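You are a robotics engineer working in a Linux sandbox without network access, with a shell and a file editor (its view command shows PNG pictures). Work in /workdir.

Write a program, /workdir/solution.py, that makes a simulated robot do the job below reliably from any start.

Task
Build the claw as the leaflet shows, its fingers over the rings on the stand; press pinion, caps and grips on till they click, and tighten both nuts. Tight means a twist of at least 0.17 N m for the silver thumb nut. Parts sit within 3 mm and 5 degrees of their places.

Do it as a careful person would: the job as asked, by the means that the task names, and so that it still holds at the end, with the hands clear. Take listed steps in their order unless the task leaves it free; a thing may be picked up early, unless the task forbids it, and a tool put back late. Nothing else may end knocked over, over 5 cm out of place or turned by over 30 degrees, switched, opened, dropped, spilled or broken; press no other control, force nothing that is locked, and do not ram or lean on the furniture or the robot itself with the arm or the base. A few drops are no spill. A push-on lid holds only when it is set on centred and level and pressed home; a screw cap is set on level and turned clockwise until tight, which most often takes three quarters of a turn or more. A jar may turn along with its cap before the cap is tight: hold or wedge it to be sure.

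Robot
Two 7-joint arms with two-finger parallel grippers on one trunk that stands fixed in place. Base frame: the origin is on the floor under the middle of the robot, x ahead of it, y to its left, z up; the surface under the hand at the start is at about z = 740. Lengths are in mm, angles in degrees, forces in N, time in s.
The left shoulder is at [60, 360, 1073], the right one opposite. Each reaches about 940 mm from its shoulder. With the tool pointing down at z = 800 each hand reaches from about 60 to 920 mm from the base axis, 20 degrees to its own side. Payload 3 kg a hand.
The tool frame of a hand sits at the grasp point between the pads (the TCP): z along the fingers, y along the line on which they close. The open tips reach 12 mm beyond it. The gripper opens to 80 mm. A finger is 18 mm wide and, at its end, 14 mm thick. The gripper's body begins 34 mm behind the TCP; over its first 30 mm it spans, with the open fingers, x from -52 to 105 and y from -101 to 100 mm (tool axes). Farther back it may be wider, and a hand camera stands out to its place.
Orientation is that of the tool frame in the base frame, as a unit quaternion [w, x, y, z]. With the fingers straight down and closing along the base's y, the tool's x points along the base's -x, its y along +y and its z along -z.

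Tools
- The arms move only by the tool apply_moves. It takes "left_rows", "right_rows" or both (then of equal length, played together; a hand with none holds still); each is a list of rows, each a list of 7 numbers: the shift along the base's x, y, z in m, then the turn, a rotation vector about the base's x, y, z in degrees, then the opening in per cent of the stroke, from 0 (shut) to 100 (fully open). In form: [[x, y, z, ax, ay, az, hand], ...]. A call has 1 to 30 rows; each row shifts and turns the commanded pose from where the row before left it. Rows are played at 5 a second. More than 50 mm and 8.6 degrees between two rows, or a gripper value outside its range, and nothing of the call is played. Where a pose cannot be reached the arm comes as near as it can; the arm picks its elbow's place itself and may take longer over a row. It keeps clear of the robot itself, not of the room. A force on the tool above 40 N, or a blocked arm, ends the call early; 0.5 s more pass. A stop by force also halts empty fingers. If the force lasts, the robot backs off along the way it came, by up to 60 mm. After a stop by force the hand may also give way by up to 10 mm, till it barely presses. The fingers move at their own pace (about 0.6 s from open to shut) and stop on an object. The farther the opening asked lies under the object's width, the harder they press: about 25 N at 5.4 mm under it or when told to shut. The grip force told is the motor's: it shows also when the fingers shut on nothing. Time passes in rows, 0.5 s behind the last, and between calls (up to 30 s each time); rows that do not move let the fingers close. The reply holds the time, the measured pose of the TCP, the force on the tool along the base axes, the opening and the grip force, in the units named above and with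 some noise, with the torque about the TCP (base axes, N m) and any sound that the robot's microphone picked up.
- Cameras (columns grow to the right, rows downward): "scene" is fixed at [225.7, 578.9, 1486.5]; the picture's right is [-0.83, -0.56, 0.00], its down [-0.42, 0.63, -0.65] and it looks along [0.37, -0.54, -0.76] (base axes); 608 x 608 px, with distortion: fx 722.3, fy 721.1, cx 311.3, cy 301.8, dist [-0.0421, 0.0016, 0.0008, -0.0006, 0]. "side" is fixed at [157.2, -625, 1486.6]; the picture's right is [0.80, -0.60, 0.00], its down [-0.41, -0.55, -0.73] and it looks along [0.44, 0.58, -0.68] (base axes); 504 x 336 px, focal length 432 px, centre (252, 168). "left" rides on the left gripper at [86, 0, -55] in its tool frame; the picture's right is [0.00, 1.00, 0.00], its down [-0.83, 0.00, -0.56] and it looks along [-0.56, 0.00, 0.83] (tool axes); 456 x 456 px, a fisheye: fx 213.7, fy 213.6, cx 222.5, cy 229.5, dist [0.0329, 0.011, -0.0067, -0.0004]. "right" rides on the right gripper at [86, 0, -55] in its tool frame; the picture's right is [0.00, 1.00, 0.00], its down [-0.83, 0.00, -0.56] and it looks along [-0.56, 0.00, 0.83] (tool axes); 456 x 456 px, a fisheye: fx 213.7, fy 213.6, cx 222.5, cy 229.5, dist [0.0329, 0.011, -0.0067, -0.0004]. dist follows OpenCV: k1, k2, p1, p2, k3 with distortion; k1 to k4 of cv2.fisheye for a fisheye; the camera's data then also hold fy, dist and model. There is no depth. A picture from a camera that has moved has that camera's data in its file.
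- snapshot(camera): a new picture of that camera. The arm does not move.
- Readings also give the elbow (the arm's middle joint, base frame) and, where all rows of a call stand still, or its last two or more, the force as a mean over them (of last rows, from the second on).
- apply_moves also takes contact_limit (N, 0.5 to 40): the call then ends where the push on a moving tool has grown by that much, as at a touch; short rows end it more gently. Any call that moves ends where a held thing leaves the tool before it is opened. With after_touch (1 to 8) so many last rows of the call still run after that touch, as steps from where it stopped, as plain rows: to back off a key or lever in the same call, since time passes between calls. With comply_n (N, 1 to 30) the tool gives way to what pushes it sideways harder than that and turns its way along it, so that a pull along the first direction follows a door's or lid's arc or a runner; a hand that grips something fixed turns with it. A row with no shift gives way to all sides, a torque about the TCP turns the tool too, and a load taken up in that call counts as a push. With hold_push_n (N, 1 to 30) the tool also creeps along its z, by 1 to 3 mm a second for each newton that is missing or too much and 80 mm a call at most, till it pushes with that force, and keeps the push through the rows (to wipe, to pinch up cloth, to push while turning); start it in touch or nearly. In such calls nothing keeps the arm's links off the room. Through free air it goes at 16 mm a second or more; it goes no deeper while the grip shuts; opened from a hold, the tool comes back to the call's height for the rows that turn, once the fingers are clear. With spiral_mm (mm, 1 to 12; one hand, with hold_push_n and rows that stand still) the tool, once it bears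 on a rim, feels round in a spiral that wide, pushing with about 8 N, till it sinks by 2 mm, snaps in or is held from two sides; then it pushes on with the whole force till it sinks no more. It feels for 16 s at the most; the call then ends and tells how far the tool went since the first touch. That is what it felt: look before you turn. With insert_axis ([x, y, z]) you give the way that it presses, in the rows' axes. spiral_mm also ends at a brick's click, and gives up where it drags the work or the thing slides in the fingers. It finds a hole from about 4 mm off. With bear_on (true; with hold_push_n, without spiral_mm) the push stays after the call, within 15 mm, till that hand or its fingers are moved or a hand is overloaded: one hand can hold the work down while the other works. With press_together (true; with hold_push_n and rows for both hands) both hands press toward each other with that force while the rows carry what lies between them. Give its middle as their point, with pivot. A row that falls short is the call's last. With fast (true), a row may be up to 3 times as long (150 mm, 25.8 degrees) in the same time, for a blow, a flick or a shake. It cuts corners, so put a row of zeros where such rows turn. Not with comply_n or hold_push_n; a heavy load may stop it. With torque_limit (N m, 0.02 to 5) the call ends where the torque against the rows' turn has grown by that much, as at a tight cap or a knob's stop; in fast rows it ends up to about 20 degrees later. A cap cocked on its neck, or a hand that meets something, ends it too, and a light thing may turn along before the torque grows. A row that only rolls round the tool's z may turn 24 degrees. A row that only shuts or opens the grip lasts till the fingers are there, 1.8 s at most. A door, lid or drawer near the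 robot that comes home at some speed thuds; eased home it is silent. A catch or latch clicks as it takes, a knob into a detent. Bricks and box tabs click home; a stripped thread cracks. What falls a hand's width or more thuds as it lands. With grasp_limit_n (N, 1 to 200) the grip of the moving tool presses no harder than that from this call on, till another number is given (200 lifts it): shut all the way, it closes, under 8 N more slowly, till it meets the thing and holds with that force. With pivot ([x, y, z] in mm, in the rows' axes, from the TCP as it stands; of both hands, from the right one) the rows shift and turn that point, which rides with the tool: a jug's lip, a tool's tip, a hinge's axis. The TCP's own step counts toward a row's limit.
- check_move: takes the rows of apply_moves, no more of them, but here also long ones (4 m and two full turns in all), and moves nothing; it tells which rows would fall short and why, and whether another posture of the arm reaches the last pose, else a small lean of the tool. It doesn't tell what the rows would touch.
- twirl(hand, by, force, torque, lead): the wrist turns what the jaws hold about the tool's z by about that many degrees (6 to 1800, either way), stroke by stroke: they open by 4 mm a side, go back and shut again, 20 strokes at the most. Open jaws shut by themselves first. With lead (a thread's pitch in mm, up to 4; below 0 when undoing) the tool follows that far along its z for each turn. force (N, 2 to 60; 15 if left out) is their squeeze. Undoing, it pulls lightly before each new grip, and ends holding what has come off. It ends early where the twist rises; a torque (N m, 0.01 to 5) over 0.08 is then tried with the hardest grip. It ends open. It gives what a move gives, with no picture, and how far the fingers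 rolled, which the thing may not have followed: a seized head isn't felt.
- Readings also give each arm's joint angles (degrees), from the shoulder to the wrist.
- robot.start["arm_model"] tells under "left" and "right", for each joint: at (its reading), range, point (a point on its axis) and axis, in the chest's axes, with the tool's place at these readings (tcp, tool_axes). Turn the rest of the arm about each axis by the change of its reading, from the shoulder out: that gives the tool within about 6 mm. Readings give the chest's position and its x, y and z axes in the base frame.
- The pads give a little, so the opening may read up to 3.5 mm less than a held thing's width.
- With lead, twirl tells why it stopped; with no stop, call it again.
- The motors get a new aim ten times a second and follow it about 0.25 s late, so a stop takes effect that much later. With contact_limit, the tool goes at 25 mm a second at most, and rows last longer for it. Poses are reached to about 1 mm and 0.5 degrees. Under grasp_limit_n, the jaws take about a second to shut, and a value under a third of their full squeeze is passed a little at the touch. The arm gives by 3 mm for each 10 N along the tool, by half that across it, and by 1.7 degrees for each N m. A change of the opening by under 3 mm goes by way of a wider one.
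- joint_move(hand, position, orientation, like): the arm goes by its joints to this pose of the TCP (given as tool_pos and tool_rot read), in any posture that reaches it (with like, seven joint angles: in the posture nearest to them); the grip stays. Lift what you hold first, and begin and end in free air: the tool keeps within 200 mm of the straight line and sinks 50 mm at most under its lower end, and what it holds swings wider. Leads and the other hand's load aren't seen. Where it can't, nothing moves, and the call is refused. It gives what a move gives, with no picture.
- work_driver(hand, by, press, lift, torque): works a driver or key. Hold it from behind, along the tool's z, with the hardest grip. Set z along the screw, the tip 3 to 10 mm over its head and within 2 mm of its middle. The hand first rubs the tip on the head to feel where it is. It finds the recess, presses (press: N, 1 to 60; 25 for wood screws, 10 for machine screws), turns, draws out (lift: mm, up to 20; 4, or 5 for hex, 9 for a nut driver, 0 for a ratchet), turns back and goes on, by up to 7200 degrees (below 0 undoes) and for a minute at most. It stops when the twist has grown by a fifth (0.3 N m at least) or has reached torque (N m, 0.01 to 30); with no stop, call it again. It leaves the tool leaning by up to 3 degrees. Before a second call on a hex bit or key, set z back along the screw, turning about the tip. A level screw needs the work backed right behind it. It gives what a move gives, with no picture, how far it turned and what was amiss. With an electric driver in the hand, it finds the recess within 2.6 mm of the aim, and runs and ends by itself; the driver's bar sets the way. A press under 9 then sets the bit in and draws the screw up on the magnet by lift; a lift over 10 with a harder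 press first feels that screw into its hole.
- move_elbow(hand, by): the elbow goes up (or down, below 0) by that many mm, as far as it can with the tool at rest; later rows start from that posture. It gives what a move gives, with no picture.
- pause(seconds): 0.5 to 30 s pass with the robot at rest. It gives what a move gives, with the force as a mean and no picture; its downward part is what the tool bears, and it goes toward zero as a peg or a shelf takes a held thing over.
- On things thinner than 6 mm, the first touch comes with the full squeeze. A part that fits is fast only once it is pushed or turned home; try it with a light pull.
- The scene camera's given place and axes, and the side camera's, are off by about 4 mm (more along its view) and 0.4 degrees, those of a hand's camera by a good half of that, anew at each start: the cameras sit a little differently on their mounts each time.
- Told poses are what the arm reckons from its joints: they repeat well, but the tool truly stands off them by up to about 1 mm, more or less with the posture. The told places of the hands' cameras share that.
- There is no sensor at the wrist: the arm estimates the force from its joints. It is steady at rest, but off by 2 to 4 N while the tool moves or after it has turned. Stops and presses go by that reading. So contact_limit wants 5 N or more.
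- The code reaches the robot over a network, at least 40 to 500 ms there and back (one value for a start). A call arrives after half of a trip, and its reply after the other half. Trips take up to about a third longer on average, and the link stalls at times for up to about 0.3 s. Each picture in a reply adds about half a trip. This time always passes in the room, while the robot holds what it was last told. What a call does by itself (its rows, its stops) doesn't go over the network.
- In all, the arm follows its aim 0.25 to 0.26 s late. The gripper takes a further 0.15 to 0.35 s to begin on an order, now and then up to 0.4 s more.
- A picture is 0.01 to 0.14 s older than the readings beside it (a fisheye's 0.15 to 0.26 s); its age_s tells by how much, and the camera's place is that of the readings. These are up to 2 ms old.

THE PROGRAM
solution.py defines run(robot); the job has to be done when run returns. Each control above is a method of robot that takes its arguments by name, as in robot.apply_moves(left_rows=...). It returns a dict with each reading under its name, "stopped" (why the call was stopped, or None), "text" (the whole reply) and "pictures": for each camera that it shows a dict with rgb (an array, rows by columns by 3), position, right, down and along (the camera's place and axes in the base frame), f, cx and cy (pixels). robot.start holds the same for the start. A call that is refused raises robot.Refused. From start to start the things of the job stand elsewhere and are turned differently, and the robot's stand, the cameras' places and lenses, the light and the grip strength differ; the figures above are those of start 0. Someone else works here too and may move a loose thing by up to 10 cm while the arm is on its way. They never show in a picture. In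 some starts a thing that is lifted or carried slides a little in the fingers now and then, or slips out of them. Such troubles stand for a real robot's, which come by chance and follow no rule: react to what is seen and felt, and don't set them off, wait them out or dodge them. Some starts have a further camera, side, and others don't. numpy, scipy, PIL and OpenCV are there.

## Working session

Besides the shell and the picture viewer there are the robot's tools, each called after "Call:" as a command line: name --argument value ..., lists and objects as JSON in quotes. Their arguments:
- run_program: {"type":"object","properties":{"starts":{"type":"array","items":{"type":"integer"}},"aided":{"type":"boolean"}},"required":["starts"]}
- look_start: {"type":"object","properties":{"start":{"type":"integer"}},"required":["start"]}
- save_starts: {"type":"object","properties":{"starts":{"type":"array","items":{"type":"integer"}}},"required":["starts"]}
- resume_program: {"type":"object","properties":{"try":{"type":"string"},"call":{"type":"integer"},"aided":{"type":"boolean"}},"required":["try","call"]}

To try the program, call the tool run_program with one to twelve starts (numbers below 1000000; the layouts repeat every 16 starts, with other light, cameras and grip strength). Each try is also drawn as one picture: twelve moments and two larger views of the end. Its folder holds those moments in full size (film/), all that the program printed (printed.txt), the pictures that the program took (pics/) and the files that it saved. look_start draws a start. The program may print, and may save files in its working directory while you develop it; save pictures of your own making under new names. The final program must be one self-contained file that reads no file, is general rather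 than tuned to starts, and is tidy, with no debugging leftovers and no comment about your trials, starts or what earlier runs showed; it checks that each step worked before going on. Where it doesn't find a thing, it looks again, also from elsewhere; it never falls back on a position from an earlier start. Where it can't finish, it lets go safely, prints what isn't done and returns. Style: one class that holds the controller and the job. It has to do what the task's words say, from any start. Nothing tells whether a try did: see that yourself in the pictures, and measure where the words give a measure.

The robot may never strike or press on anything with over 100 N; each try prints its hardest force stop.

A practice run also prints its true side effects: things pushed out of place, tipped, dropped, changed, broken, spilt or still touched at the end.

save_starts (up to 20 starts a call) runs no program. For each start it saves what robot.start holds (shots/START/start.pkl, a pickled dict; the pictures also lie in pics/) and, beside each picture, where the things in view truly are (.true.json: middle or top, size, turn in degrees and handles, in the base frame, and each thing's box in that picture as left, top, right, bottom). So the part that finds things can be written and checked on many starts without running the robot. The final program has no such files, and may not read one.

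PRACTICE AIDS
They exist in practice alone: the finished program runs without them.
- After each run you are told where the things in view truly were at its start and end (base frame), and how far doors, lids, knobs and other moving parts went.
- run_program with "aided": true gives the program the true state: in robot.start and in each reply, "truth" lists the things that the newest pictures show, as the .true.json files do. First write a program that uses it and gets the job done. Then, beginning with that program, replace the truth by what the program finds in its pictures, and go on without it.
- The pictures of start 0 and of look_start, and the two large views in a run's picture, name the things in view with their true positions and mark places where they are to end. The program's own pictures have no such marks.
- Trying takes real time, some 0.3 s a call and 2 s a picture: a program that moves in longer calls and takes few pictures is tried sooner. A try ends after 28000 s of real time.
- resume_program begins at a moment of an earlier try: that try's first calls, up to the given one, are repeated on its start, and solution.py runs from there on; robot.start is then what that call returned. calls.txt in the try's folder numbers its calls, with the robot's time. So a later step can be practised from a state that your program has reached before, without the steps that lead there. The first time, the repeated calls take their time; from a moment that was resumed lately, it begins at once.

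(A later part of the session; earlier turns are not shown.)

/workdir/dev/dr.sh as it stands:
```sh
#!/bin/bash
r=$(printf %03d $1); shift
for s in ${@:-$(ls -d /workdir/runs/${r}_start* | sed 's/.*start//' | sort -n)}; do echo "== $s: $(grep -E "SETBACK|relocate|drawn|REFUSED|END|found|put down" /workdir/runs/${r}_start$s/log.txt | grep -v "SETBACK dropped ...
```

Call:
run_program --starts '[206,208,210,211,213,214,215,217,220,221]' --aided true

```text
start 206: the program ran to its end; ended at 1468 s after 679 calls; force stops 0; side effects: none; picture: runs/022_start206/film.png
truly, at the start (base frame, mm): claw body middle [673.0, 90.0, 775.0], turned -90.0 degrees; blue servo middle [454.0, -1.0, 758.0], turned -9.0 degrees; geared arm middle [481.0, 308.0, 752.0], turned 111.0 degrees; straight link middle [755.0, 475.0, 752.0], turned 174.0 degrees; left claw finger middle [617.0, 263.0, 755.0], turned -6.0 degrees; short brass spacer middle [823.0, 67.0, 745.0], turned -58.0 degrees; geared arm middle [523.0, 406.0, 752.0], turned 30.0 degrees; straight link middle [729.0, 189.0, 752.0], turned 96.0 degrees; right claw finger middle [731.0, 273.0, 755.0], turned -90.0 degrees; short brass spacer middle [588.0, -50.0, 749.0], turned -127.0 degrees; claw cover middle [722.0, -184.0, 754.0], turned -90.0 degrees; red pinion middle [624.0, -319.0, 748.0], turned -151.0 degrees; push-on cap middle [527.0, 211.0, 746.0], turned 25.0 degrees; push-on cap middle [478.0, 112.0, 746.0], turned -24.0 degrees; rubber grip middle [712.0, -112.0, 753.0], turned -137.0 degrees; silver thumb nut middle [583.0, -153.0, 750.0], turned 8.0 degrees
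truly, at the end (base frame, mm): claw body middle [635.0, 93.0, 775.0], turned -90.0 degrees; blue servo middle [550.0, 60.0, 776.0], turned -90.0 degrees; geared arm middle [605.0, 121.0, 800.0], turned -55.0 degrees; straight link middle [648.0, 68.0, 800.0], turned -124.0 degrees; left claw finger middle [665.0, 189.0, 747.0], turned 1.0 degrees; short brass spacer middle [645.0, 93.0, 793.0], turned 92.0 degrees; geared arm middle [605.0, 64.0, 800.0], turned -125.0 degrees; straight link middle [648.0, 118.0, 800.0], turned -56.0 degrees; right claw finger middle [688.0, 87.0, 807.0], turned -91.0 degrees; short brass spacer middle [650.0, 183.0, 746.0], turned 100.0 degrees; claw cover middle [722.0, -184.0, 754.0], turned -90.0 degrees; red pinion middle [566.0, 60.0, 796.0], turned -18.0 degrees; push-on cap middle [527.0, 211.0, 746.0], turned 25.0 degrees; push-on cap middle [478.0, 112.0, 746.0], turned -24.0 degrees; rubber grip middle [712.0, -112.0, 753.0], turned -137.0 degrees; silver thumb nut middle [583.0, -153.0, 750.0], turned 8.0 degrees
Setback: dropped.
Setback: the spacer is not in its place.
Setback: the jaws met something beside the spacer.
Setback: the spacer is not where it was seen.
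Setback: the spacer lies otherwise than it seemed.
Setback: the spacer lies otherwise than it seemed.
Setback: the spacer is not where it was seen.
Setback: the right hand fell short of its goal.
Stopped. Not done: spacer, cover, nut, nut, left finger, right finger, cap, cap, cap, cap, grip, grip, fingers over the rings.
Setback: the left finger lies otherwise than it seemed.
Setback: dropped.
Setback: the left finger is not in its place.
Setback: stopped in row 4 (left hand): the held thing left the tool; the commanded pose is now the measured one.
Setback: the left finger is not in its place.
Stopped. Not done: left finger, right finger, cap, cap, cap, cap, grip, grip, fingers over the rings.
Setback: dropped.
Setback: the jaws met something beside the right finger.
Setback: the jaws met something beside the right finger.
Setback: the jaws met something beside the right finger.
Setback: the jaws met something beside the right finger.
Setback: the jaws met something beside the right finger.
Stopped. Not done: fingers over the rings.

start 208: the program ran to its end; ended at 1361 s after 504 calls; force stops 1, the hardest at 40 N; side effects: none; picture: runs/022_start208/film.png
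truly, at the start (base frame, mm): claw body middle [698.0, -59.0, 775.0], turned -91.0 degrees; blue servo middle [656.0, -244.0, 762.0], turned -143.0 degrees; geared arm middle [513.0, 133.0, 752.0], turned -103.0 degrees; straight link middle [845.0, 188.0, 752.0], turned -171.0 degrees; left claw finger middle [703.0, 211.0, 755.0], turned -169.0 degrees; short brass spacer middle [464.0, -282.0, 745.0], turned -92.0 degrees; geared arm middle [612.0, 162.0, 756.0], turned -90.0 degrees; straight link middle [477.0, 28.0, 752.0], turned -78.0 degrees; right claw finger middle [575.0, 326.0, 751.0], turned -99.0 degrees; short brass spacer middle [506.0, -322.0, 745.0], turned -94.0 degrees; claw cover middle [722.0, -334.0, 754.0], turned -90.0 degrees; red pinion middle [751.0, -189.0, 752.0], turned 159.0 degrees; push-on cap middle [651.0, -440.0, 746.0], turned 2.0 degrees; push-on cap middle [398.0, -269.0, 746.0], turned 110.0 degrees; rubber grip middle [753.0, 95.0, 753.0], turned 88.0 degrees; silver thumb nut middle [636.0, -377.0, 750.0], turned -107.0 degrees
truly, at the end (base frame, mm): claw body middle [699.0, -59.0, 775.0], turned -91.0 degrees; blue servo middle [613.0, -90.0, 776.0], turned -91.0 degrees; geared arm middle [668.0, -87.0, 800.0], turned -126.0 degrees; straight link middle [705.0, -91.0, 800.0], turned -125.0 degrees; left claw finger middle [703.0, 211.0, 755.0], turned -169.0 degrees; geared arm middle [669.0, -30.0, 800.0], turned -56.0 degrees; straight link middle [712.0, -34.0, 800.0], turned -56.0 degrees; right claw finger middle [575.0, 326.0, 751.0], turned -99.0 degrees; claw cover middle [665.0, -59.0, 800.0], turned 89.0 degrees; red pinion middle [628.0, -90.0, 796.0], turned 19.0 degrees; push-on cap middle [651.0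, -440.0, 746.0], turned 2.0 degrees; push-on cap middle [398.0, -269.0, 746.0], turned 110.0 degrees; rubber grip middle [753.0, 95.0, 753.0], turned 88.0 degrees; silver thumb nut middle [710.0, -60.0, 814.0], turned -169.0 degrees; push-on cap middle [497.0, -194.0, 746.0], turned -25.0 degrees; push-on cap middle [509.0, -156.0, 746.0], turned -77.0 degrees
Setback: dropped.
Setback: dropped.
Setback: the pinion is not in its place.
Setback: stopped in row 2 (right hand): the force on the tool passed its limit at 40 N (the readings are from after the stop); the commanded pose is now the measured one.
Setback: dropped.
Setback: dropped.
Setback: dropped.
Setback: the link on the stand is not to be seen.
Setback: the link on the stand is not to be seen.
Setback: the link on the stand is not to be seen.
Setback: the link on the stand is not to be seen.
Setback: the link on the stand is not to be seen.
Setback: the link on the stand is not to be seen.
Stopped. Not done: left finger, right finger, cap, cap, cap, cap, grip, grip, fingers over the rings.
Setback: the link on the stand is not to be seen.
Setback: the link on the stand is not to be seen.
Setback: the link on the stand is not to be seen.
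Setback: the link on the stand is not to be seen.
Setback: the link on the stand is not to be seen.
Stopped. Not done: right finger, fingers over the rings.
Setback: the link on the stand is not to be seen.
Setback: the link on the stand is not to be seen.
Setback: the link on the stand is not to be seen.
Setback: the link on the stand is not to be seen.
Setback: the link on the stand is not to be seen.
Stopped. Not done: fingers over the rings.

start 210: the program ran to its end; ended at 1679 s after 713 calls; force stops 0; side effects: none; picture: runs/022_start210/film.png
truly, at the start (base frame, mm): claw body middle [673.0, 40.0, 775.0], turned -90.0 degrees; blue servo middle [891.0, -218.0, 758.0], turned -101.0 degrees; geared arm middle [612.0, 328.0, 756.0], turned -90.0 degrees; straight link middle [496.0, 203.0, 752.0], turned -103.0 degrees; left claw finger middle [737.0, 304.0, 755.0], turned -49.0 degrees; short brass spacer middle [602.0, -315.0, 745.0], turned 88.0 degrees; geared arm middle [497.0, 109.0, 752.0], turned 140.0 degrees; straight link middle [730.0, 445.0, 752.0], turned -129.0 degrees; right claw finger middle [725.0, 193.0, 755.0], turned 87.0 degrees; short brass spacer middle [748.0, -312.0, 745.0], turned 24.0 degrees; claw cover middle [722.0, -234.0, 754.0], turned -90.0 degrees; red pinion middle [600.0, -108.0, 752.0], turned 4.0 degrees; push-on cap middle [709.0, -84.0, 750.0], turned -115.0 degrees; push-on cap middle [486.0, -144.0, 746.0], turned -180.0 degrees; rubber grip middle [544.0, -321.0, 749.0], turned -13.0 degrees; silver thumb nut middle [629.0, -266.0, 750.0], turned 42.0 degrees
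truly, at the end (base frame, mm): claw body middle [674.0, 40.0, 775.0], turned -90.0 degrees; blue servo middle [589.0, 7.0, 776.0], turned -90.0 degrees; geared arm middle [644.0, 11.0, 800.0], turned -126.0 degrees; straight link middle [687.0, 65.0, 800.0], turned -56.0 degrees; left claw finger middle [719.0, 73.0, 807.0], turned -90.0 degrees; short brass spacer middle [671.0, -28.0, 759.0], turned 32.0 degrees; geared arm middle [644.0, 68.0, 800.0], turned -55.0 degrees; straight link middle [687.0, 14.0, 800.0], turned -126.0 degrees; right claw finger middle [719.0, 6.0, 807.0], turned -90.0 degrees; short brass spacer middle [684.0, 40.0, 793.0], turned 9.0 degrees; claw cover middle [722.0, -234.0, 754.0], turned -90.0 degrees; red pinion middle [604.0, 7.0, 796.0], turned 126.0 degrees; push-on cap middle [708.0, 79.0, 810.0], turned -114.0 degrees; push-on cap middle [670.0, 86.0, 810.0], turned -165.0 degrees; rubber grip middle [768.0, 19.0, 814.0], turned -28.0 degrees; silver thumb nut middle [629.0, -266.0, 750.0], turned 42.0 degrees
Setback: dropped.
Setback: the spacer is not where it was seen.
Setback: dropped.
Setback: the spacer is not in its place.
Setback: the jaws find no good hold on the spacer.
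Setback: the spacer lies otherwise than it seemed.
Setback: the spacer lies otherwise than it seemed.
Setback: the spacer lies otherwise than it seemed.
Setback: the spacer lies otherwise than it seemed.
Stopped. Not done: spacer, cover, nut, nut, left finger, right finger, cap, cap, cap, cap, grip, grip, fingers over the rings.
Setback: dropped.
Setback: the right finger lies otherwise than it seemed.
Setback: dropped.
Setback: the cap is not in its place.
Setback: the jaws find no good hold on the cap.
Setback: the jaws find no good hold on the cap.
Setback: the cap lies otherwise than it seemed.
Setback: the cap lies otherwise than it seemed.
Setback: dropped.
The claw is built.

start 211: the program ran to its end; ended at 1729 s after 720 calls; force stops 1, the hardest at 40 N; side effects: none; picture: runs/022_start211/film.png
truly, at the start (base frame, mm): claw body middle [677.0, -47.0, 775.0], turned -86.0 degrees; blue servo middle [588.0, -296.0, 762.0], turned 163.0 degrees; geared arm middle [595.0, 183.0, 756.0], turned -79.0 degrees; straight link middle [446.0, 283.0, 752.0], turned -37.0 degrees; left claw finger middle [731.0, 201.0, 755.0], turned -90.0 degrees; short brass spacer middle [463.0, -349.0, 745.0], turned -177.0 degrees; geared arm middle [441.0, 127.0, 752.0], turned 164.0 degrees; straight link middle [629.0, 301.0, 752.0], turned -82.0 degrees; right claw finger middle [728.0, 114.0, 755.0], turned -70.0 degrees; short brass spacer middle [794.0, -261.0, 749.0], turned -128.0 degrees; claw cover middle [722.0, -334.0, 754.0], turned -90.0 degrees; red pinion middle [535.0, -183.0, 748.0], turned -156.0 degrees; push-on cap middle [808.0, -156.0, 746.0], turned -7.0 degrees; push-on cap middle [516.0, -293.0, 746.0], turned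 -13.0 degrees; rubber grip middle [503.0, -361.0, 749.0], turned -135.0 degrees; silver thumb nut middle [535.0, -251.0, 746.0], turned -148.0 degrees
truly, at the end (base frame, mm): claw body middle [640.0, -51.0, 775.0], turned -86.0 degrees; blue servo middle [557.0, -90.0, 776.0], turned -86.0 degrees; geared arm middle [607.0, -25.0, 800.0], turned -51.0 degrees; straight link middle [655.0, -75.0, 800.0], turned -120.0 degrees; left claw finger middle [682.0, -14.0, 807.0], turned -85.0 degrees; short brass spacer middle [561.0, -57.0, 793.0], turned 57.0 degrees; geared arm middle [612.0, -81.0, 800.0], turned -120.0 degrees; straight link middle [651.0, -25.0, 800.0], turned -51.0 degrees; right claw finger middle [688.0, -80.0, 807.0], turned -85.0 degrees; short brass spacer middle [650.0, -50.0, 793.0], turned -97.0 degrees; claw cover middle [392.0, -27.0, 742.0], turned 90.0 degrees; red pinion middle [465.0, 35.0, 750.0], turned 172.0 degrees; push-on cap middle [639.0, -97.0, 810.0], turned 60.0 degrees; push-on cap middle [676.0, -87.0, 810.0], turned -9.0 degrees; rubber grip middle [736.0, -63.0, 814.0], turned -165.0 degrees; silver thumb nut middle [535.0, -251.0, 746.0], turned -148.0 degrees
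Setback: the arm is not where it was seen.
Setback: dropped.
Setback: the pinion is not in its place.
Setback: the pinion is not where it was seen.
Setback: the pinion is not where it was seen.
Setback: the pinion lies otherwise than it seemed.
Stopped. Not done: pinion, link, link, spacer, spacer, cover, nut, nut, left finger, right finger, cap, cap, cap, cap, grip, grip, fingers over the rings.
Setback: dropped.
Setback: dropped.
Setback: dropped.
Setback: the cover is not in its place.
Setback: the jaws met something beside the cover.
Setback: the jaws met something beside the cover.
Setback: the jaws met something beside the cover.
Stopped. Not done: cover, nut, nut, left finger, right finger, cap, cap, cap, cap, grip, grip, fingers over the rings.
Setback: the cap lies otherwise than it seemed.
Setback: stopped in row 1 (right hand): the force on the tool passed its limit at 40 N (the readings are from after the stop); the commanded pose is now the measured one.
Setback: dropped.
Setback: the cap is not in its place.
Setback: dropped.
Setback: the grip lies otherwise than it seemed.
The claw is built.

start 213: the program ran to its end; ended at 1752 s after 776 calls; force stops 1, the hardest at 51 N; side effects: none; picture: runs/022_start213/film.png
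truly, at the start (base frame, mm): claw body middle [673.0, 40.0, 775.0], turned -90.0 degrees; blue servo middle [475.0, -52.0, 758.0], turned 32.0 degrees; geared arm middle [640.0, 286.0, 756.0], turned -172.0 degrees; straight link middle [496.0, 112.0, 752.0], turned 13.0 degrees; left claw finger middle [809.0, 370.0, 751.0], turned -143.0 degrees; short brass spacer middle [615.0, -209.0, 749.0], turned 106.0 degrees; geared arm middle [659.0, 427.0, 752.0], turned 34.0 degrees; straight link middle [493.0, 419.0, 752.0], turned -26.0 degrees; right claw finger middle [737.0, 172.0, 755.0], turned 74.0 degrees; short brass spacer middle [520.0, -199.0, 745.0], turned 98.0 degrees; claw cover middle [722.0, -234.0, 754.0], turned -90.0 degrees; red pinion middle [863.0, -240.0, 748.0], turned -65.0 degrees; push-on cap middle [482.0, -311.0, 746.0], turned 146.0 degrees; push-on cap middle [748.0, -170.0, 750.0], turned -170.0 degrees; rubber grip middle [671.0, -316.0, 749.0], turned -58.0 degrees; silver thumb nut middle [584.0, -299.0, 748.0], turned -166.0 degrees
truly, at the end (base frame, mm): claw body middle [673.0, 41.0, 775.0], turned -91.0 degrees; blue servo middle [588.0, 10.0, 776.0], turned -90.0 degrees; geared arm middle [644.0, 70.0, 800.0], turned -56.0 degrees; straight link middle [687.0, 66.0, 800.0], turned -56.0 degrees; left claw finger middle [719.0, 73.0, 807.0], turned -90.0 degrees; geared arm middle [643.0, 13.0, 800.0], turned -125.0 degrees; straight link middle [687.0, 16.0, 800.0], turned -126.0 degrees; right claw finger middle [719.0, 7.0, 807.0], turned -92.0 degrees; claw cover middle [640.0, 42.0, 800.0], turned -91.0 degrees; red pinion middle [604.0, 10.0, 796.0], turned -56.0 degrees; push-on cap middle [482.0, -311.0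, 746.0], turned 146.0 degrees; push-on cap middle [708.0, 80.0, 810.0], turned -155.0 degrees; rubber grip middle [671.0, -316.0, 749.0], turned -58.0 degrees; silver thumb nut middle [697.0, -584.0, 752.0], turned 141.0 degrees; push-on cap middle [707.0, 63.0, 794.0], turned -51.0 degrees; push-on cap middle [707.0, 3.0, 815.0], turned -179.0 degrees
Setback: dropped.
Setback: dropped.
Setback: dropped.
Setback: dropped.
Setback: the nut is not in its place.
Setback: stopped in row 8 (right hand): the held thing left the tool; the commanded pose is now the measured one.
Setback: the jaws find no good hold on the nut.
Setback: stopped in row 16 (right hand): the force on the tool passed its limit at 51 N (the readings are from after the stop); the commanded pose is now the measured one.
Setback: the nut lies otherwise than it seemed.
Setback: the jaws find no good hold on the nut.
Stopped. Not done: nut, left finger, right finger, cap, cap, cap, cap, grip, grip, fingers over the rings.
Setback: dropped.
Setback: dropped.
Setback: the cap is not in its place.
Setback: the jaws find no good hold on the cap.
Setback: dropped.
time limit

start 214: the program ran to its end; ended at 1750 s after 707 calls; force stops 0; side effects: none; picture: runs/022_start214/film.png
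truly, at the start (base frame, mm): claw body middle [700.0, 36.0, 775.0], turned -88.0 degrees; blue servo middle [775.0, -142.0, 762.0], turned 13.0 degrees; geared arm middle [611.0, 431.0, 752.0], turned -123.0 degrees; straight link middle [722.0, 307.0, 756.0], turned -68.0 degrees; left claw finger middle [815.0, 359.0, 751.0], turned -159.0 degrees; short brass spacer middle [789.0, 137.0, 745.0], turned -45.0 degrees; geared arm middle [612.0, 262.0, 756.0], turned -90.0 degrees; straight link middle [520.0, 225.0, 752.0], turned 134.0 degrees; right claw finger middle [731.0, 223.0, 755.0], turned -90.0 degrees; short brass spacer middle [571.0, -316.0, 745.0], turned -64.0 degrees; claw cover middle [722.0, -234.0, 754.0], turned -90.0 degrees; red pinion middle [509.0, 66.0, 748.0], turned 73.0 degrees; push-on cap middle [461.0, -315.0, 746.0], turned 33.0 degrees; push-on cap middle [498.0, 18.0, 746.0], turned 108.0 degrees; rubber grip middle [589.0, -173.0, 753.0], turned -4.0 degrees; silver thumb nut middle [584.0, -88.0, 750.0], turned 73.0 degrees
truly, at the end (base frame, mm): claw body middle [701.0, 37.0, 775.0], turned -89.0 degrees; blue servo middle [617.0, 3.0, 776.0], turned -89.0 degrees; geared arm middle [672.0, 8.0, 800.0], turned -124.0 degrees; straight link middle [715.0, 12.0, 800.0], turned -124.0 degrees; left claw finger middle [746.0, 72.0, 807.0], turned -89.0 degrees; geared arm middle [671.0, 66.0, 800.0], turned -53.0 degrees; straight link middle [714.0, 63.0, 800.0], turned -53.0 degrees; right claw finger middle [747.0, 5.0, 807.0], turned -89.0 degrees; claw cover middle [668.0, 36.0, 800.0], turned 91.0 degrees; red pinion middle [633.0, 3.0, 796.0], turned -17.0 degrees; push-on cap middle [461.0, -315.0, 746.0],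 turned 33.0 degrees; push-on cap middle [460.0, -25.0, 746.0], turned 120.0 degrees; rubber grip middle [589.0, -173.0, 753.0], turned -4.0 degrees; silver thumb nut middle [622.0, 35.0, 814.0], turned 141.0 degrees; push-on cap middle [476.0, -88.0, 746.0], turned -148.0 degrees; push-on cap middle [606.0, -213.0, 750.0], turned -23.0 degrees
Setback: dropped.
Setback: the cover is not in its place.
Setback: the jaws met something beside the cover.
Setback: dropped.
Setback: the nut lies otherwise than it seemed.
Setback: the nut is not where it was seen.
Setback: dropped.
Setback: the nut is not where it was seen.
Setback: the nut is not where it was seen.
Setback: the nut lies otherwise than it seemed.
Setback: dropped.
Setback: dropped.
Setback: the cap is not in its place.
Setback: the cap lies otherwise than it seemed.
time limit

start 215: the program ran to its end; ended at 1265 s after 470 calls; force stops 0; side effects: none; picture: runs/022_start215/film.png
truly, at the start (base frame, mm): claw body middle [667.0, 22.0, 775.0], turned -90.0 degrees; blue servo middle [743.0, -175.0, 762.0], turned 77.0 degrees; geared arm middle [632.0, 466.0, 752.0], turned 23.0 degrees; straight link middle [451.0, -5.0, 752.0], turned 135.0 degrees; left claw finger middle [725.0, 311.0, 755.0], turned -88.0 degrees; short brass spacer middle [536.0, -106.0, 745.0], turned -4.0 degrees; geared arm middle [611.0, 264.0, 756.0], turned 110.0 degrees; straight link middle [443.0, 279.0, 752.0], turned -15.0 degrees; right claw finger middle [728.0, 232.0, 755.0], turned -88.0 degrees; short brass spacer middle [514.0, 142.0, 745.0], turned 89.0 degrees; claw cover middle [722.0, -234.0, 754.0], turned -90.0 degrees; red pinion middle [585.0, -145.0, 752.0], turned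 33.0 degrees; push-on cap middle [735.0, 132.0, 746.0], turned 19.0 degrees; rubber grip middle [520.0, -244.0, 749.0], turned 151.0 degrees; silver thumb nut middle [787.0, -123.0, 750.0], turned 68.0 degrees; push-on cap middle [593.0, -301.0, 746.0], turned 14.0 degrees
truly, at the end (base frame, mm): claw body middle [667.0, 22.0, 775.0], turned -90.0 degrees; blue servo middle [582.0, -11.0, 776.0], turned -90.0 degrees; geared arm middle [637.0, -8.0, 800.0], turned -126.0 degrees; straight link middle [680.0, 47.0, 800.0], turned -55.0 degrees; left claw finger middle [725.0, 311.0, 755.0], turned -88.0 degrees; short brass spacer middle [678.0, 22.0, 793.0], turned -11.0 degrees; geared arm middle [636.0, 51.0, 800.0], turned -53.0 degrees; straight link middle [674.0, -15.0, 800.0], turned -125.0 degrees; right claw finger middle [728.0, 232.0, 755.0], turned -88.0 degrees; short brass spacer middle [588.0, 21.0, 793.0], turned 25.0 degrees; claw cover middle [640.0, 56.0, 808.0], turned -115.0 degrees; red pinion middle [597.0, -11.0, 796.0], turned 164.0 degrees; push-on cap middle [735.0, 132.0, 746.0], turned 19.0 degrees; push-on cap middle [782.0, -307.0, 746.0], turned -108.0 degrees; rubber grip middle [520.0, -244.0, 749.0], turned 151.0 degrees; silver thumb nut middle [787.0, -123.0, 750.0], turned 68.0 degrees
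Setback: dropped.
Setback: the servo is not where it was seen.
Setback: dropped.
Setback: dropped.
Setback: dropped.
Setback: stopped in row 3 (right hand): the held thing left the tool; the commanded pose is now the measured one.
Setback: dropped.
Setback: the spacer is not in its place.
Setback: the link on the stand is not to be seen.
Setback: dropped.
Setback: the cover is not in its place.
Setback: the cover lies otherwise than it seemed.
Setback: the jaws met something beside the cover.
Setback: the jaws met something beside the cover.
Stopped. Not done: cover, nut, nut, left finger, right finger, cap, cap, cap, cap, grip, grip, fingers over the rings.
Setback: the link on the stand is not to be seen.
Setback: the link on the stand is not to be seen.
Setback: the link on the stand is not to be seen.
Setback: the link on the stand is not to be seen.
Setback: the link on the stand is not to be seen.
Stopped. Not done: left finger, right finger, cap, cap, cap, cap, grip, grip, fingers over the rings.
Setback: the link on the stand is not to be seen.
Setback: the link on the stand is not to be seen.
Setback: the link on the stand is not to be seen.
Setback: the link on the stand is not to be seen.
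Setback: the link on the stand is not to be seen.
Stopped. Not done: right finger, fingers over the rings.
Setback: the link on the stand is not to be seen.
Setback: the link on the stand is not to be seen.
Setback: the link on the stand is not to be seen.
Setback: the link on the stand is not to be seen.
Setback: the link on the stand is not to be seen.
Stopped. Not done: fingers over the rings.

start 217: the program ran to its end; ended at 1656 s after 764 calls; force stops 0; side effects: none; picture: runs/022_start217/film.png
truly, at the start (base frame, mm): claw body middle [723.0, -10.0, 775.0], turned -90.0 degrees; blue servo middle [658.0, -146.0, 762.0], turned 133.0 degrees; geared arm middle [531.0, 120.0, 752.0], turned 11.0 degrees; straight link middle [584.0, 356.0, 752.0], turned -38.0 degrees; left claw finger middle [810.0, 178.0, 755.0], turned 67.0 degrees; short brass spacer middle [741.0, -367.0, 745.0], turned 172.0 degrees; geared arm middle [662.0, 174.0, 756.0], turned 98.0 degrees; straight link middle [507.0, 18.0, 752.0], turned 114.0 degrees; right claw finger middle [831.0, 359.0, 751.0], turned -116.0 degrees; short brass spacer middle [870.0, -80.0, 745.0], turned 4.0 degrees; claw cover middle [772.0, -284.0, 754.0], turned -90.0 degrees; red pinion middle [653.0, -367.0, 748.0], turned 131.0 degrees; push-on cap middle [550.0, -90.0, 746.0], turned -77.0 degrees; push-on cap middle [584.0, -380.0, 746.0], turned -11.0 degrees; rubber grip middle [475.0, -206.0, 749.0], turned -64.0 degrees; silver thumb nut middle [503.0, -103.0, 746.0], turned 129.0 degrees
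truly, at the end (base frame, mm): claw body middle [686.0, -7.0, 775.0], turned -90.0 degrees; blue servo middle [601.0, -40.0, 776.0], turned -90.0 degrees; geared arm middle [656.0, -36.0, 800.0], turned -124.0 degrees; straight link middle [699.0, -32.0, 800.0], turned -123.0 degrees; left claw finger middle [731.0, 25.0, 807.0], turned -92.0 degrees; short brass spacer middle [697.0, -7.0, 793.0], turned 127.0 degrees; geared arm middle [656.0, 22.0, 800.0], turned -55.0 degrees; straight link middle [699.0, 18.0, 800.0], turned -56.0 degrees; right claw finger middle [744.0, -161.0, 750.0], turned 108.0 degrees; short brass spacer middle [737.0, -50.0, 759.0], turned -37.0 degrees; claw cover middle [771.0, -285.0, 754.0], turned -90.0 degrees; red pinion middle [616.0, -40.0, 796.0], turned -55.0 degrees; push-on cap middle [469.0, -20.0, 746.0], turned -60.0 degrees; push-on cap middle [584.0, -380.0, 746.0], turned -11.0 degrees; rubber grip middle [475.0, -206.0, 749.0], turned -64.0 degrees; silver thumb nut middle [503.0, -103.0, 746.0], turned 129.0 degrees
Setback: dropped.
Setback: dropped.
Setback: the spacer is not in its place.
Setback: the spacer is not where it was seen.
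Setback: the spacer is not where it was seen.
Setback: the spacer is not where it was seen.
Setback: the spacer lies otherwise than it seemed.
Setback: the spacer is not where it was seen.
Stopped. Not done: spacer, cover, nut, nut, left finger, right finger, cap, cap, cap, cap, grip, grip, fingers over the rings.
Setback: dropped.
Setback: the right finger is not in its place.
Setback: the jaws met something beside the right finger.
Setback: the right finger lies otherwise than it seemed.
Setback: the jaws met something beside the right finger.
Stopped. Not done: right finger, cap, cap, cap, cap, grip, grip, fingers over the rings.
The claw is built.

start 220: the program ran to its end; ended at 1426 s after 645 calls; force stops 0; side effects: none; picture: runs/022_start220/film.png
truly, at the start (base frame, mm): claw body middle [722.0, -6.0, 775.0], turned -92.0 degrees; blue servo middle [470.0, -75.0, 758.0], turned -75.0 degrees; geared arm middle [643.0, 229.0, 756.0], turned 44.0 degrees; straight link middle [752.0, 250.0, 756.0], turned 103.0 degrees; left claw finger middle [680.0, 371.0, 751.0], turned 52.0 degrees; short brass spacer middle [773.0, 129.0, 749.0], turned -76.0 degrees; geared arm middle [513.0, 167.0, 752.0], turned 105.0 degrees; straight link middle [672.0, 163.0, 756.0], turned -93.0 degrees; right claw finger middle [781.0, 173.0, 755.0], turned -90.0 degrees; short brass spacer middle [830.0, -232.0, 749.0], turned 158.0 degrees; claw cover middle [772.0, -284.0, 754.0], turned -90.0 degrees; red pinion middle [667.0, -370.0, 748.0], turned 42.0 degrees; push-on cap middle [622.0, -253.0, 750.0], turned -27.0 degrees; push-on cap middle [655.0, -300.0, 750.0], turned 26.0 degrees; rubber grip middle [841.0, -156.0, 753.0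], turned -20.0 degrees; silver thumb nut middle [499.0, -210.0, 746.0], turned -11.0 degrees
truly, at the end (base frame, mm): claw body middle [724.0, -5.0, 775.0], turned -92.0 degrees; blue servo middle [638.0, -34.0, 776.0], turned -92.0 degrees; geared arm middle [695.0, 25.0, 800.0], turned -57.0 degrees; straight link middle [737.0, -31.0, 800.0], turned -128.0 degrees; left claw finger middle [771.0, 26.0, 807.0], turned -93.0 degrees; geared arm middle [693.0, -33.0, 800.0], turned -127.0 degrees; straight link middle [738.0, 19.0, 800.0], turned -58.0 degrees; right claw finger middle [768.0, -41.0, 807.0], turned -93.0 degrees; claw cover middle [690.0, -3.0, 800.0], turned 88.0 degrees; red pinion middle [653.0, -34.0, 796.0], turned -165.0 degrees; push-on cap middle [758.0, -10.0, 794.0], turned -13.0 degrees; push-on cap middle [756.0, -47.0, 810.0], turned 38.0 degrees; rubber grip middle [819.0, 9.0, 814.0], turned -37.0 degrees; silver thumb nut middle [735.0, -6.0, 814.0], turned -90.0 degrees; push-on cap middle [759.0, 33.0, 810.0], turned -29.0 degrees; push-on cap middle [722.0, 42.0, 810.0], turned -57.0 degrees
Setback: dropped.
Setback: the arm is not in its place.
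Setback: dropped.
Setback: dropped.
Setback: dropped.
Setback: dropped.
Setback: the cap is not in its place.
Setback: the jaws find no good hold on the cap.
Setback: the jaws find no good hold on the cap.
Setback: the left hand fell short of its goal.
Setback: the cap lies otherwise than it seemed.
Setback: the cap lies otherwise than it seemed.
Setback: the left hand fell short of its goal.
Stopped. Not done: cap, grip, grip, fingers over the rings.
Setback: the left hand fell short of its goal.
Setback: the left hand fell short of its goal.
Setback: the left hand fell short of its goal.
Setback: the left hand fell short of its goal.
Setback: the left hand fell short of its goal.
Stopped. Not done: fingers over the rings.

start 221: the program ran to its end; ended at 909 s after 363 calls; force stops 0; side effects: none; picture: runs/022_start221/film.png
truly, at the start (base frame, mm): claw body middle [738.0, 22.0, 775.0], turned -91.0 degrees; blue servo middle [546.0, -67.0, 758.0], turned -144.0 degrees; geared arm middle [662.0, 328.0, 756.0], turned -90.0 degrees; straight link middle [508.0, 254.0, 752.0], turned 94.0 degrees; left claw finger middle [817.0, 444.0, 751.0], turned 72.0 degrees; short brass spacer middle [531.0, -155.0, 745.0], turned -103.0 degrees; geared arm middle [480.0, 89.0, 752.0], turned 88.0 degrees; straight link middle [570.0, 435.0, 752.0], turned 176.0 degrees; right claw finger middle [718.0, 228.0, 755.0], turned -177.0 degrees; short brass spacer middle [600.0, -343.0, 745.0], turned 26.0 degrees; claw cover middle [772.0, -234.0, 754.0], turned -90.0 degrees; red pinion middle [501.0, -268.0, 748.0], turned 38.0 degrees; push-on cap middle [656.0, 229.0, 750.0], turned 122.0 degrees; push-on cap middle [877.0, -168.0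, 746.0], turned -162.0 degrees; rubber grip middle [634.0, -118.0, 753.0], turned 149.0 degrees; silver thumb nut middle [815.0, -313.0, 746.0], turned 171.0 degrees
truly, at the end (base frame, mm): claw body middle [738.0, 23.0, 775.0], turned -91.0 degrees; blue servo middle [652.0, -8.0, 776.0], turned -91.0 degrees; geared arm middle [707.0, -6.0, 800.0], turned -125.0 degrees; straight link middle [751.0, -3.0, 800.0], turned -126.0 degrees; left claw finger middle [817.0, 444.0, 751.0], turned 72.0 degrees; short brass spacer middle [749.0, 22.0, 793.0], turned -27.0 degrees; geared arm middle [708.0, 52.0, 800.0], turned -55.0 degrees; straight link middle [570.0, 435.0, 752.0], turned 176.0 degrees; right claw finger middle [718.0, 228.0, 755.0], turned -177.0 degrees; short brass spacer middle [659.0, 24.0, 793.0], turned 125.0 degrees; claw cover middle [728.0, -85.0, 752.0], turned 58.0 degrees; red pinion middle [668.0, -8.0, 796.0], turned 161.0 degrees; push-on cap middle [654.0, 227.0, 750.0], turned 121.0 degrees; push-on cap middle [877.0, -168.0, 746.0], turned -162.0 degrees; rubber grip middle [634.0, -118.0, 753.0], turned 149.0 degrees; silver thumb nut middle [815.0, -313.0, 746.0], turned 171.0 degrees
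Setback: dropped.
Setback: the left hand fell short of its goal.
Setback: the left hand fell short of its goal.
Setback: the left hand fell short of its goal.
Setback: the link is not where it was seen.
Stopped. Not done: link, link, spacer, spacer, cover, nut, nut, left finger, right finger, cap, cap, cap, cap, grip, grip, fingers over the rings.
Setback: dropped.
Setback: dropped.
Setback: the spacer is not in its place.
Setback: the spacer lies otherwise than it seemed.
Setback: the spacer lies otherwise than it seemed.
Setback: dropped.
Setback: the cover is not in its place.
Setback: the cover lies otherwise than it seemed.
Setback: the jaws met something beside the cover.
Setback: the cover lies otherwise than it seemed.
Stopped. Not done: cover, nut, nut, fingers over the rings.
The claw is built.
```

```bash
cd /workdir; cp -r src dev/src_v6; grep -l "left the tool" runs/*/log.txt | while read f; do grep -B3 -m1 "left the tool" $f | cut -c1-110 | sed "s|^|${f:5:12} |"; done; dev/dr.sh 22 206 208 210 211 213 | cut -c1-700
```

```text
010_start8/l [37 96s]   loose [ 0.51  0.06 -0.   -0.   -0.   -0.14] 0.38
010_start8/l [39 98s]   loose [ 0.35  0.03  0.   -0.    0.   -0.25] 0.46
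010_start8/l [41 102s]   shut [-0.5  -0.15  0.51 -0.19  0.31 -0.1 ] w 19.3 [0.6 0.4 0.7]
010_start8/l [44 105s] STOPPED stopped in row 1 (left hand): the held thing left the tool; the commanded pose is now the me
013_start31/ [36 86s]   loose [-0.94  2.2   0.    0.    0.    0.05] 0.72 0.65
013_start31/ [38 88s]   loose [ 0.22 -0.17 -0.    0.   -0.    0.07] 0.74 0.64
013_start31/ [40 91s]   shut [-0.05  0.18  0.23  0.16 -0.02  0.12] w 19.2
013_start31/ [42 95s] STOPPED stopped in row 11 (right hand): the held thing left the tool; the commanded pose is now the m
015_start47/ [219 526s]   loose [ 0.16 -0.08 -0.    0.    0.    0.04] 0.71 0.71
015_start47/ [221 529s]   loose [-0.25 -0.09  0.    0.    0.   -0.01] 0.66 0.65
015_start47/ [223 533s]   shut [-0.06  0.38 -0.36  0.46  0.    0.09] w 44.9
015_start47/ [226 543s] STOPPED stopped in row 27 (right hand): the held thing left the tool; the commanded pose is now the
018_start73/ [3 566s] begin [('claw b', -90.0), ('silver', 33.0)] roll 119.87
018_start73/ [7 576s] squeeze 3 2.5 [('claw b', -90.0), ('silver', -122.0)] roll -80.0
018_start73/ [9 582s] STOPPED stopped in row 12 (right hand): the held thing left the tool; the commanded pose is now the m
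021_start81/ [328 699s]   loose [ 0.69  0.28 -0.    0.   -0.    0.02] 0.64 0.63
021_start81/ [330 701s]   loose [ 0.34  0.26  0.    0.    0.   -0.05] 0.59 0.58
021_start81/ [332 705s]   shut [-0.78 -0.35  0.09 -0.13  0.34  0.22] w 12.9
021_start81/ [334 710s] STOPPED stopped in row 9 (left hand): the held thing left the tool; the commanded pose is now the m
021_start91/ [187 446s]   shut [-0.62 -0.58  0.13 -0.06 -0.25  0.24] w 10.0
021_start91/ [190 453s]   held [0.   0.06 0.19 0.02 0.04 0.  ] 0.17 w 10.0
021_start91/ [190 453s] SETBACK the spacer has shifted in the jaws
021_start91/ [193 460s] STOPPED stopped in row 12 (right hand): the held thing left the tool; the commanded pose is now the
022_start206 [602 1288s]   loose [ 0.09 -0.02 -0.25 -0.06 -0.28  0.01] 0.67 0.54
022_start206 [604 1291s]   loose [-0.23  0.05  0.12 -0.01 -0.07  0.  ] 0.59 0.47
022_start206 [606 1295s]   shut [-0.38 -0.22  0.17  0.05  0.17  0.41] w 4.2
022_start206 [607 1296s] STOPPED stopped in row 4 (left hand): the held thing left the tool; the commanded pose is now the 
022_start213 [392 895s]   loose [-0.55 -0.3   0.37 -0.65  5.1  -0.07] 0.74 0.71
022_start213 [394 897s]   loose [-0.53  0.06 -0.01 -2.2   2.61 -0.75] 0.61 0.57
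022_start213 [396 901s]   shut [-0.66  0.25  0.37 -0.36  0.38 -0.05] w 23.0
022_start213 [398 905s] STOPPED stopped in row 8 (right hand): the held thing left the tool; the commanded pose is now the 
022_start215 [211 546s]   loose [ 0.55 -0.23 -0.    0.   -0.   -0.  ] 0.74 0.69
022_start215 [213 548s]   loose [ 0.21  0.08 -0.   -0.   -0.    0.  ] 0.69 0.62
022_start215 [215 551s]   shut [ 0.15 -0.59  0.01  0.13 -0.1  -0.07] w 10.5
022_start215 [217 554s] STOPPED stopped in row 3 (right hand): the held thing left the tool; the commanded pose is now the 
== 206: 35 F[822 66 745] 0.19 0.19 L0;106 rel 108;116 put 0;169 
   DROP spacer [56 -0 59];240 F[650 180 746] 0.37 0.29 L90;240 !spacer is not in its place;240 rel inf;247 !jaws met something beside the spacer;248 rel inf;258 put 0;265 drawn [-39.84 1.37 0.34] 4.2;277 put 0;369 F[441 15 745] 0.32 0.31 L0;433 F[650 178 745] 0.32 0.31 L0;433 !spacer gone;433 rel inf;436 !spacer other;437 rel inf;440 !spacer other;495 F[727 72 801] 0.2 0.2 L0;495 rel 1;561 F[480 122 746] 0.27 0.22 L90;561 !spacer gone;561 rel inf;564 !right hand fell short of its goal;565 !GIVEUP spacer;570 !left finger other;581 
   DROP left finger [90 37 74];600 F[669 166 763] 0.63 0.48 L88;600 !left finger is not in its place;600 rel inf;607 !stopped in row 4 (left hand): the held thing left the t;623 F[666 196 750] 0.61 0.46 L97;623 !left finger is not in its place;624 !GIVEUP left finger;635 
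   DROP right finger [ 91 -38 74];647 !jaws met something beside the right finger;654 !jaws met something beside the right finger;661 !jaws met something beside the right finger;668 !jaws met something beside the right finger;676 !jaws met something beside the right finger;678 END;
== 208: 45 
   DROP servo [ 13 -178 75];116 
   DROP pinion [-24 -32 75];132 F[ 607 -155 747] 0.44 0.43 L0;132 !pinion is not in its place;140 !stopped in row 2 (right hand): the force on the tool pa;184 
   DROP link [ 72 -35 45];210 
   DROP spacer [-156 -197 75];219 F[ 465 -280 745] 0.7 0.69 L0;298 
   DROP nut [-126 29 75];307 F[530 -31 748] 0.68 0.66 L0;314 !link on the stand is not to be seen;411 !link on the stand is not to be seen;418 !link on the stand is not to be seen;424 !link on the stand is not to be seen;430 !link on the stand is not to be seen;436 !link on the stand is not to be seen;437 !GIVEUP left finger;444 !link on the stand is not to be seen;451 !link on the stand is not to be seen;457 !link on the stand is not to be seen;463 !link on the stand is not to be seen;469 !link on the stand is not to be seen;470 !GIVEUP right finger;477 !link on the stand is not to be seen;484 !link on the stand is not to be seen;490 !link on the stand is not to be seen;496 !link on the sta
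== 210: 36 F[ 544 -187 749] 0.63 0.61 L14;36 rel inf;47 put 0;144 
   DROP link [ 72 -36 43];171 F[ 689 -344 745] 0.75 0.73 L0;171 !spacer gone;179 
   DROP spacer [56 -0 75];248 F[791 74 760] 0.33 0.26 L94;248 !spacer is not in its place;268 rel inf;268 !jaws find no good hold on the spacer;323 F[504 613 746] 0.42 0.34 L90;323 rel inf;326 !spacer other;327 rel inf;330 !spacer other;386 F[505 614 746] 0.43 0.34 L90;386 rel inf;389 !spacer other;390 rel inf;393 !spacer other;396 !GIVEUP spacer;425 
   DROP right finger [93 64 74];435 F[720 138 754] 0.67 0.66 L8;435 rel inf;437 !right finger other;438 rel inf;447 put 2;510 
   DROP cap [41 47 75];527 F[583 7 788] 0.52 0.41 L32;527 !cap is not in its place;527 rel inf;527 !jaws find no good hold on the cap;548 rel inf;548 !jaws find no good hold on the cap;574 F[634 85 794] 0.75 0.47 L180;574 rel inf;585 put 89;588 rel inf;591 !cap other;592 rel inf;601 put 12;606 !cap other;631 
   DROP grip [35 -4 75];640 F[631 29 806] 0.73 0.58 L7;640 rel inf;650 put 0;712 ENDT;
== 211: 63 F[627 125 748] 0.6 0.59 L0;63 !arm gone;104 
   DROP pinion [-42 -52 74];120 F[ 617 -157 751] 0.52 0.42 L119;120 !pinion is not in its place;120 rel inf;129 put 88;132 rel inf;143 F[459 -11 749] 0.47 0.35 L120;143 !pinion gone;143 rel inf;153 put 90;156 rel inf;223 F[459 33 750] 0.54 0.43 L118;223 !pinion gone;223 rel inf;234 put 90;237 rel inf;239 !pinion other;241 !GIVEUP pinion;311 
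   DROP spacer [56 -0 60];325 
   DROP spacer [ -93 -106 74];335 F[ 535 -196 745] 0.8 0.77 L0;362 
   DROP cover [ 15 -23 75];378 F[ 621 -179 751] 0.78 0.78 L13;378 !cover is not in its place;378 rel inf;387 put 8;400 !jaws met something beside the cover;406 !jaws met something beside the cover;413 !jaws met something beside the cover;415 !GIVEUP cover;459 !cap other;460 rel inf;466 !stopped in row 1 (right hand): the force on the tool pa;493 
   DROP cap [ 80 -40 75];509 F[ 655 -150 746] 0.55 0.55 L0;509 !cap is not in its place;543 rel inf;548 drawn [-39.94 -2.63 0.12] 4.1;561 put 0;615 
   DROP grip [ -1 -174 75];643 F[ 577 -253 753] 0.35 0.34 L0;685 !grip other;686 rel inf;695 put 13;719 ENDT;
== 213: 36 F[ 584 -299 749] 0.61 0.58 L17;112 
   DROP link [73 35 42];171 
   DROP spacer [ -93 -189 75];181 F[ 528 -177 745] 0.84 0.77 L0;212 
   DROP cover [ 76 -215 75];221 F[ 683 -150 747] 0.86 0.86 L0;221 rel inf;230 put 0;263 
   DROP nut [-33 -1 74];305 F[611 29 812] 0.48 0.47 L0;305 !nut is not in its place;305 rel 1;315 put 0;390 rel inf;398 !stopped in row 8 (right hand): the held thing left the ;462 F[1037 -372 750] 0.32 0.25 L36;462 rel inf;462 !jaws find no good hold on the nut;518 F[ 695 -580 752] 0.38 0.18 L90;518 rel inf;520 !stopped in row 16 (right hand): the force on the tool p;576 F[652 9 807] 0.25 0.18 L89;576 rel inf;579 !nut other;634 F[1037 -360 750] 0.31 0.24 L36;634 rel inf;634 !jaws find no good hold on the nut;636 !GIVEUP nut;637 rel 102;646 put 0;666 rel inf;675 put 0;689 
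   DROP right finger [-100 51 75];698 F[452 132 744] 0.7 0.7 L0;725 
   DROP cap [79 40 75];743 F[708 64 794] 0.55 0.44 L24;743 !cap is not in its place;743 rel inf;743 !jaws find no good hold on the cap;773 
   DROP cap [ 79 -39 58];
```

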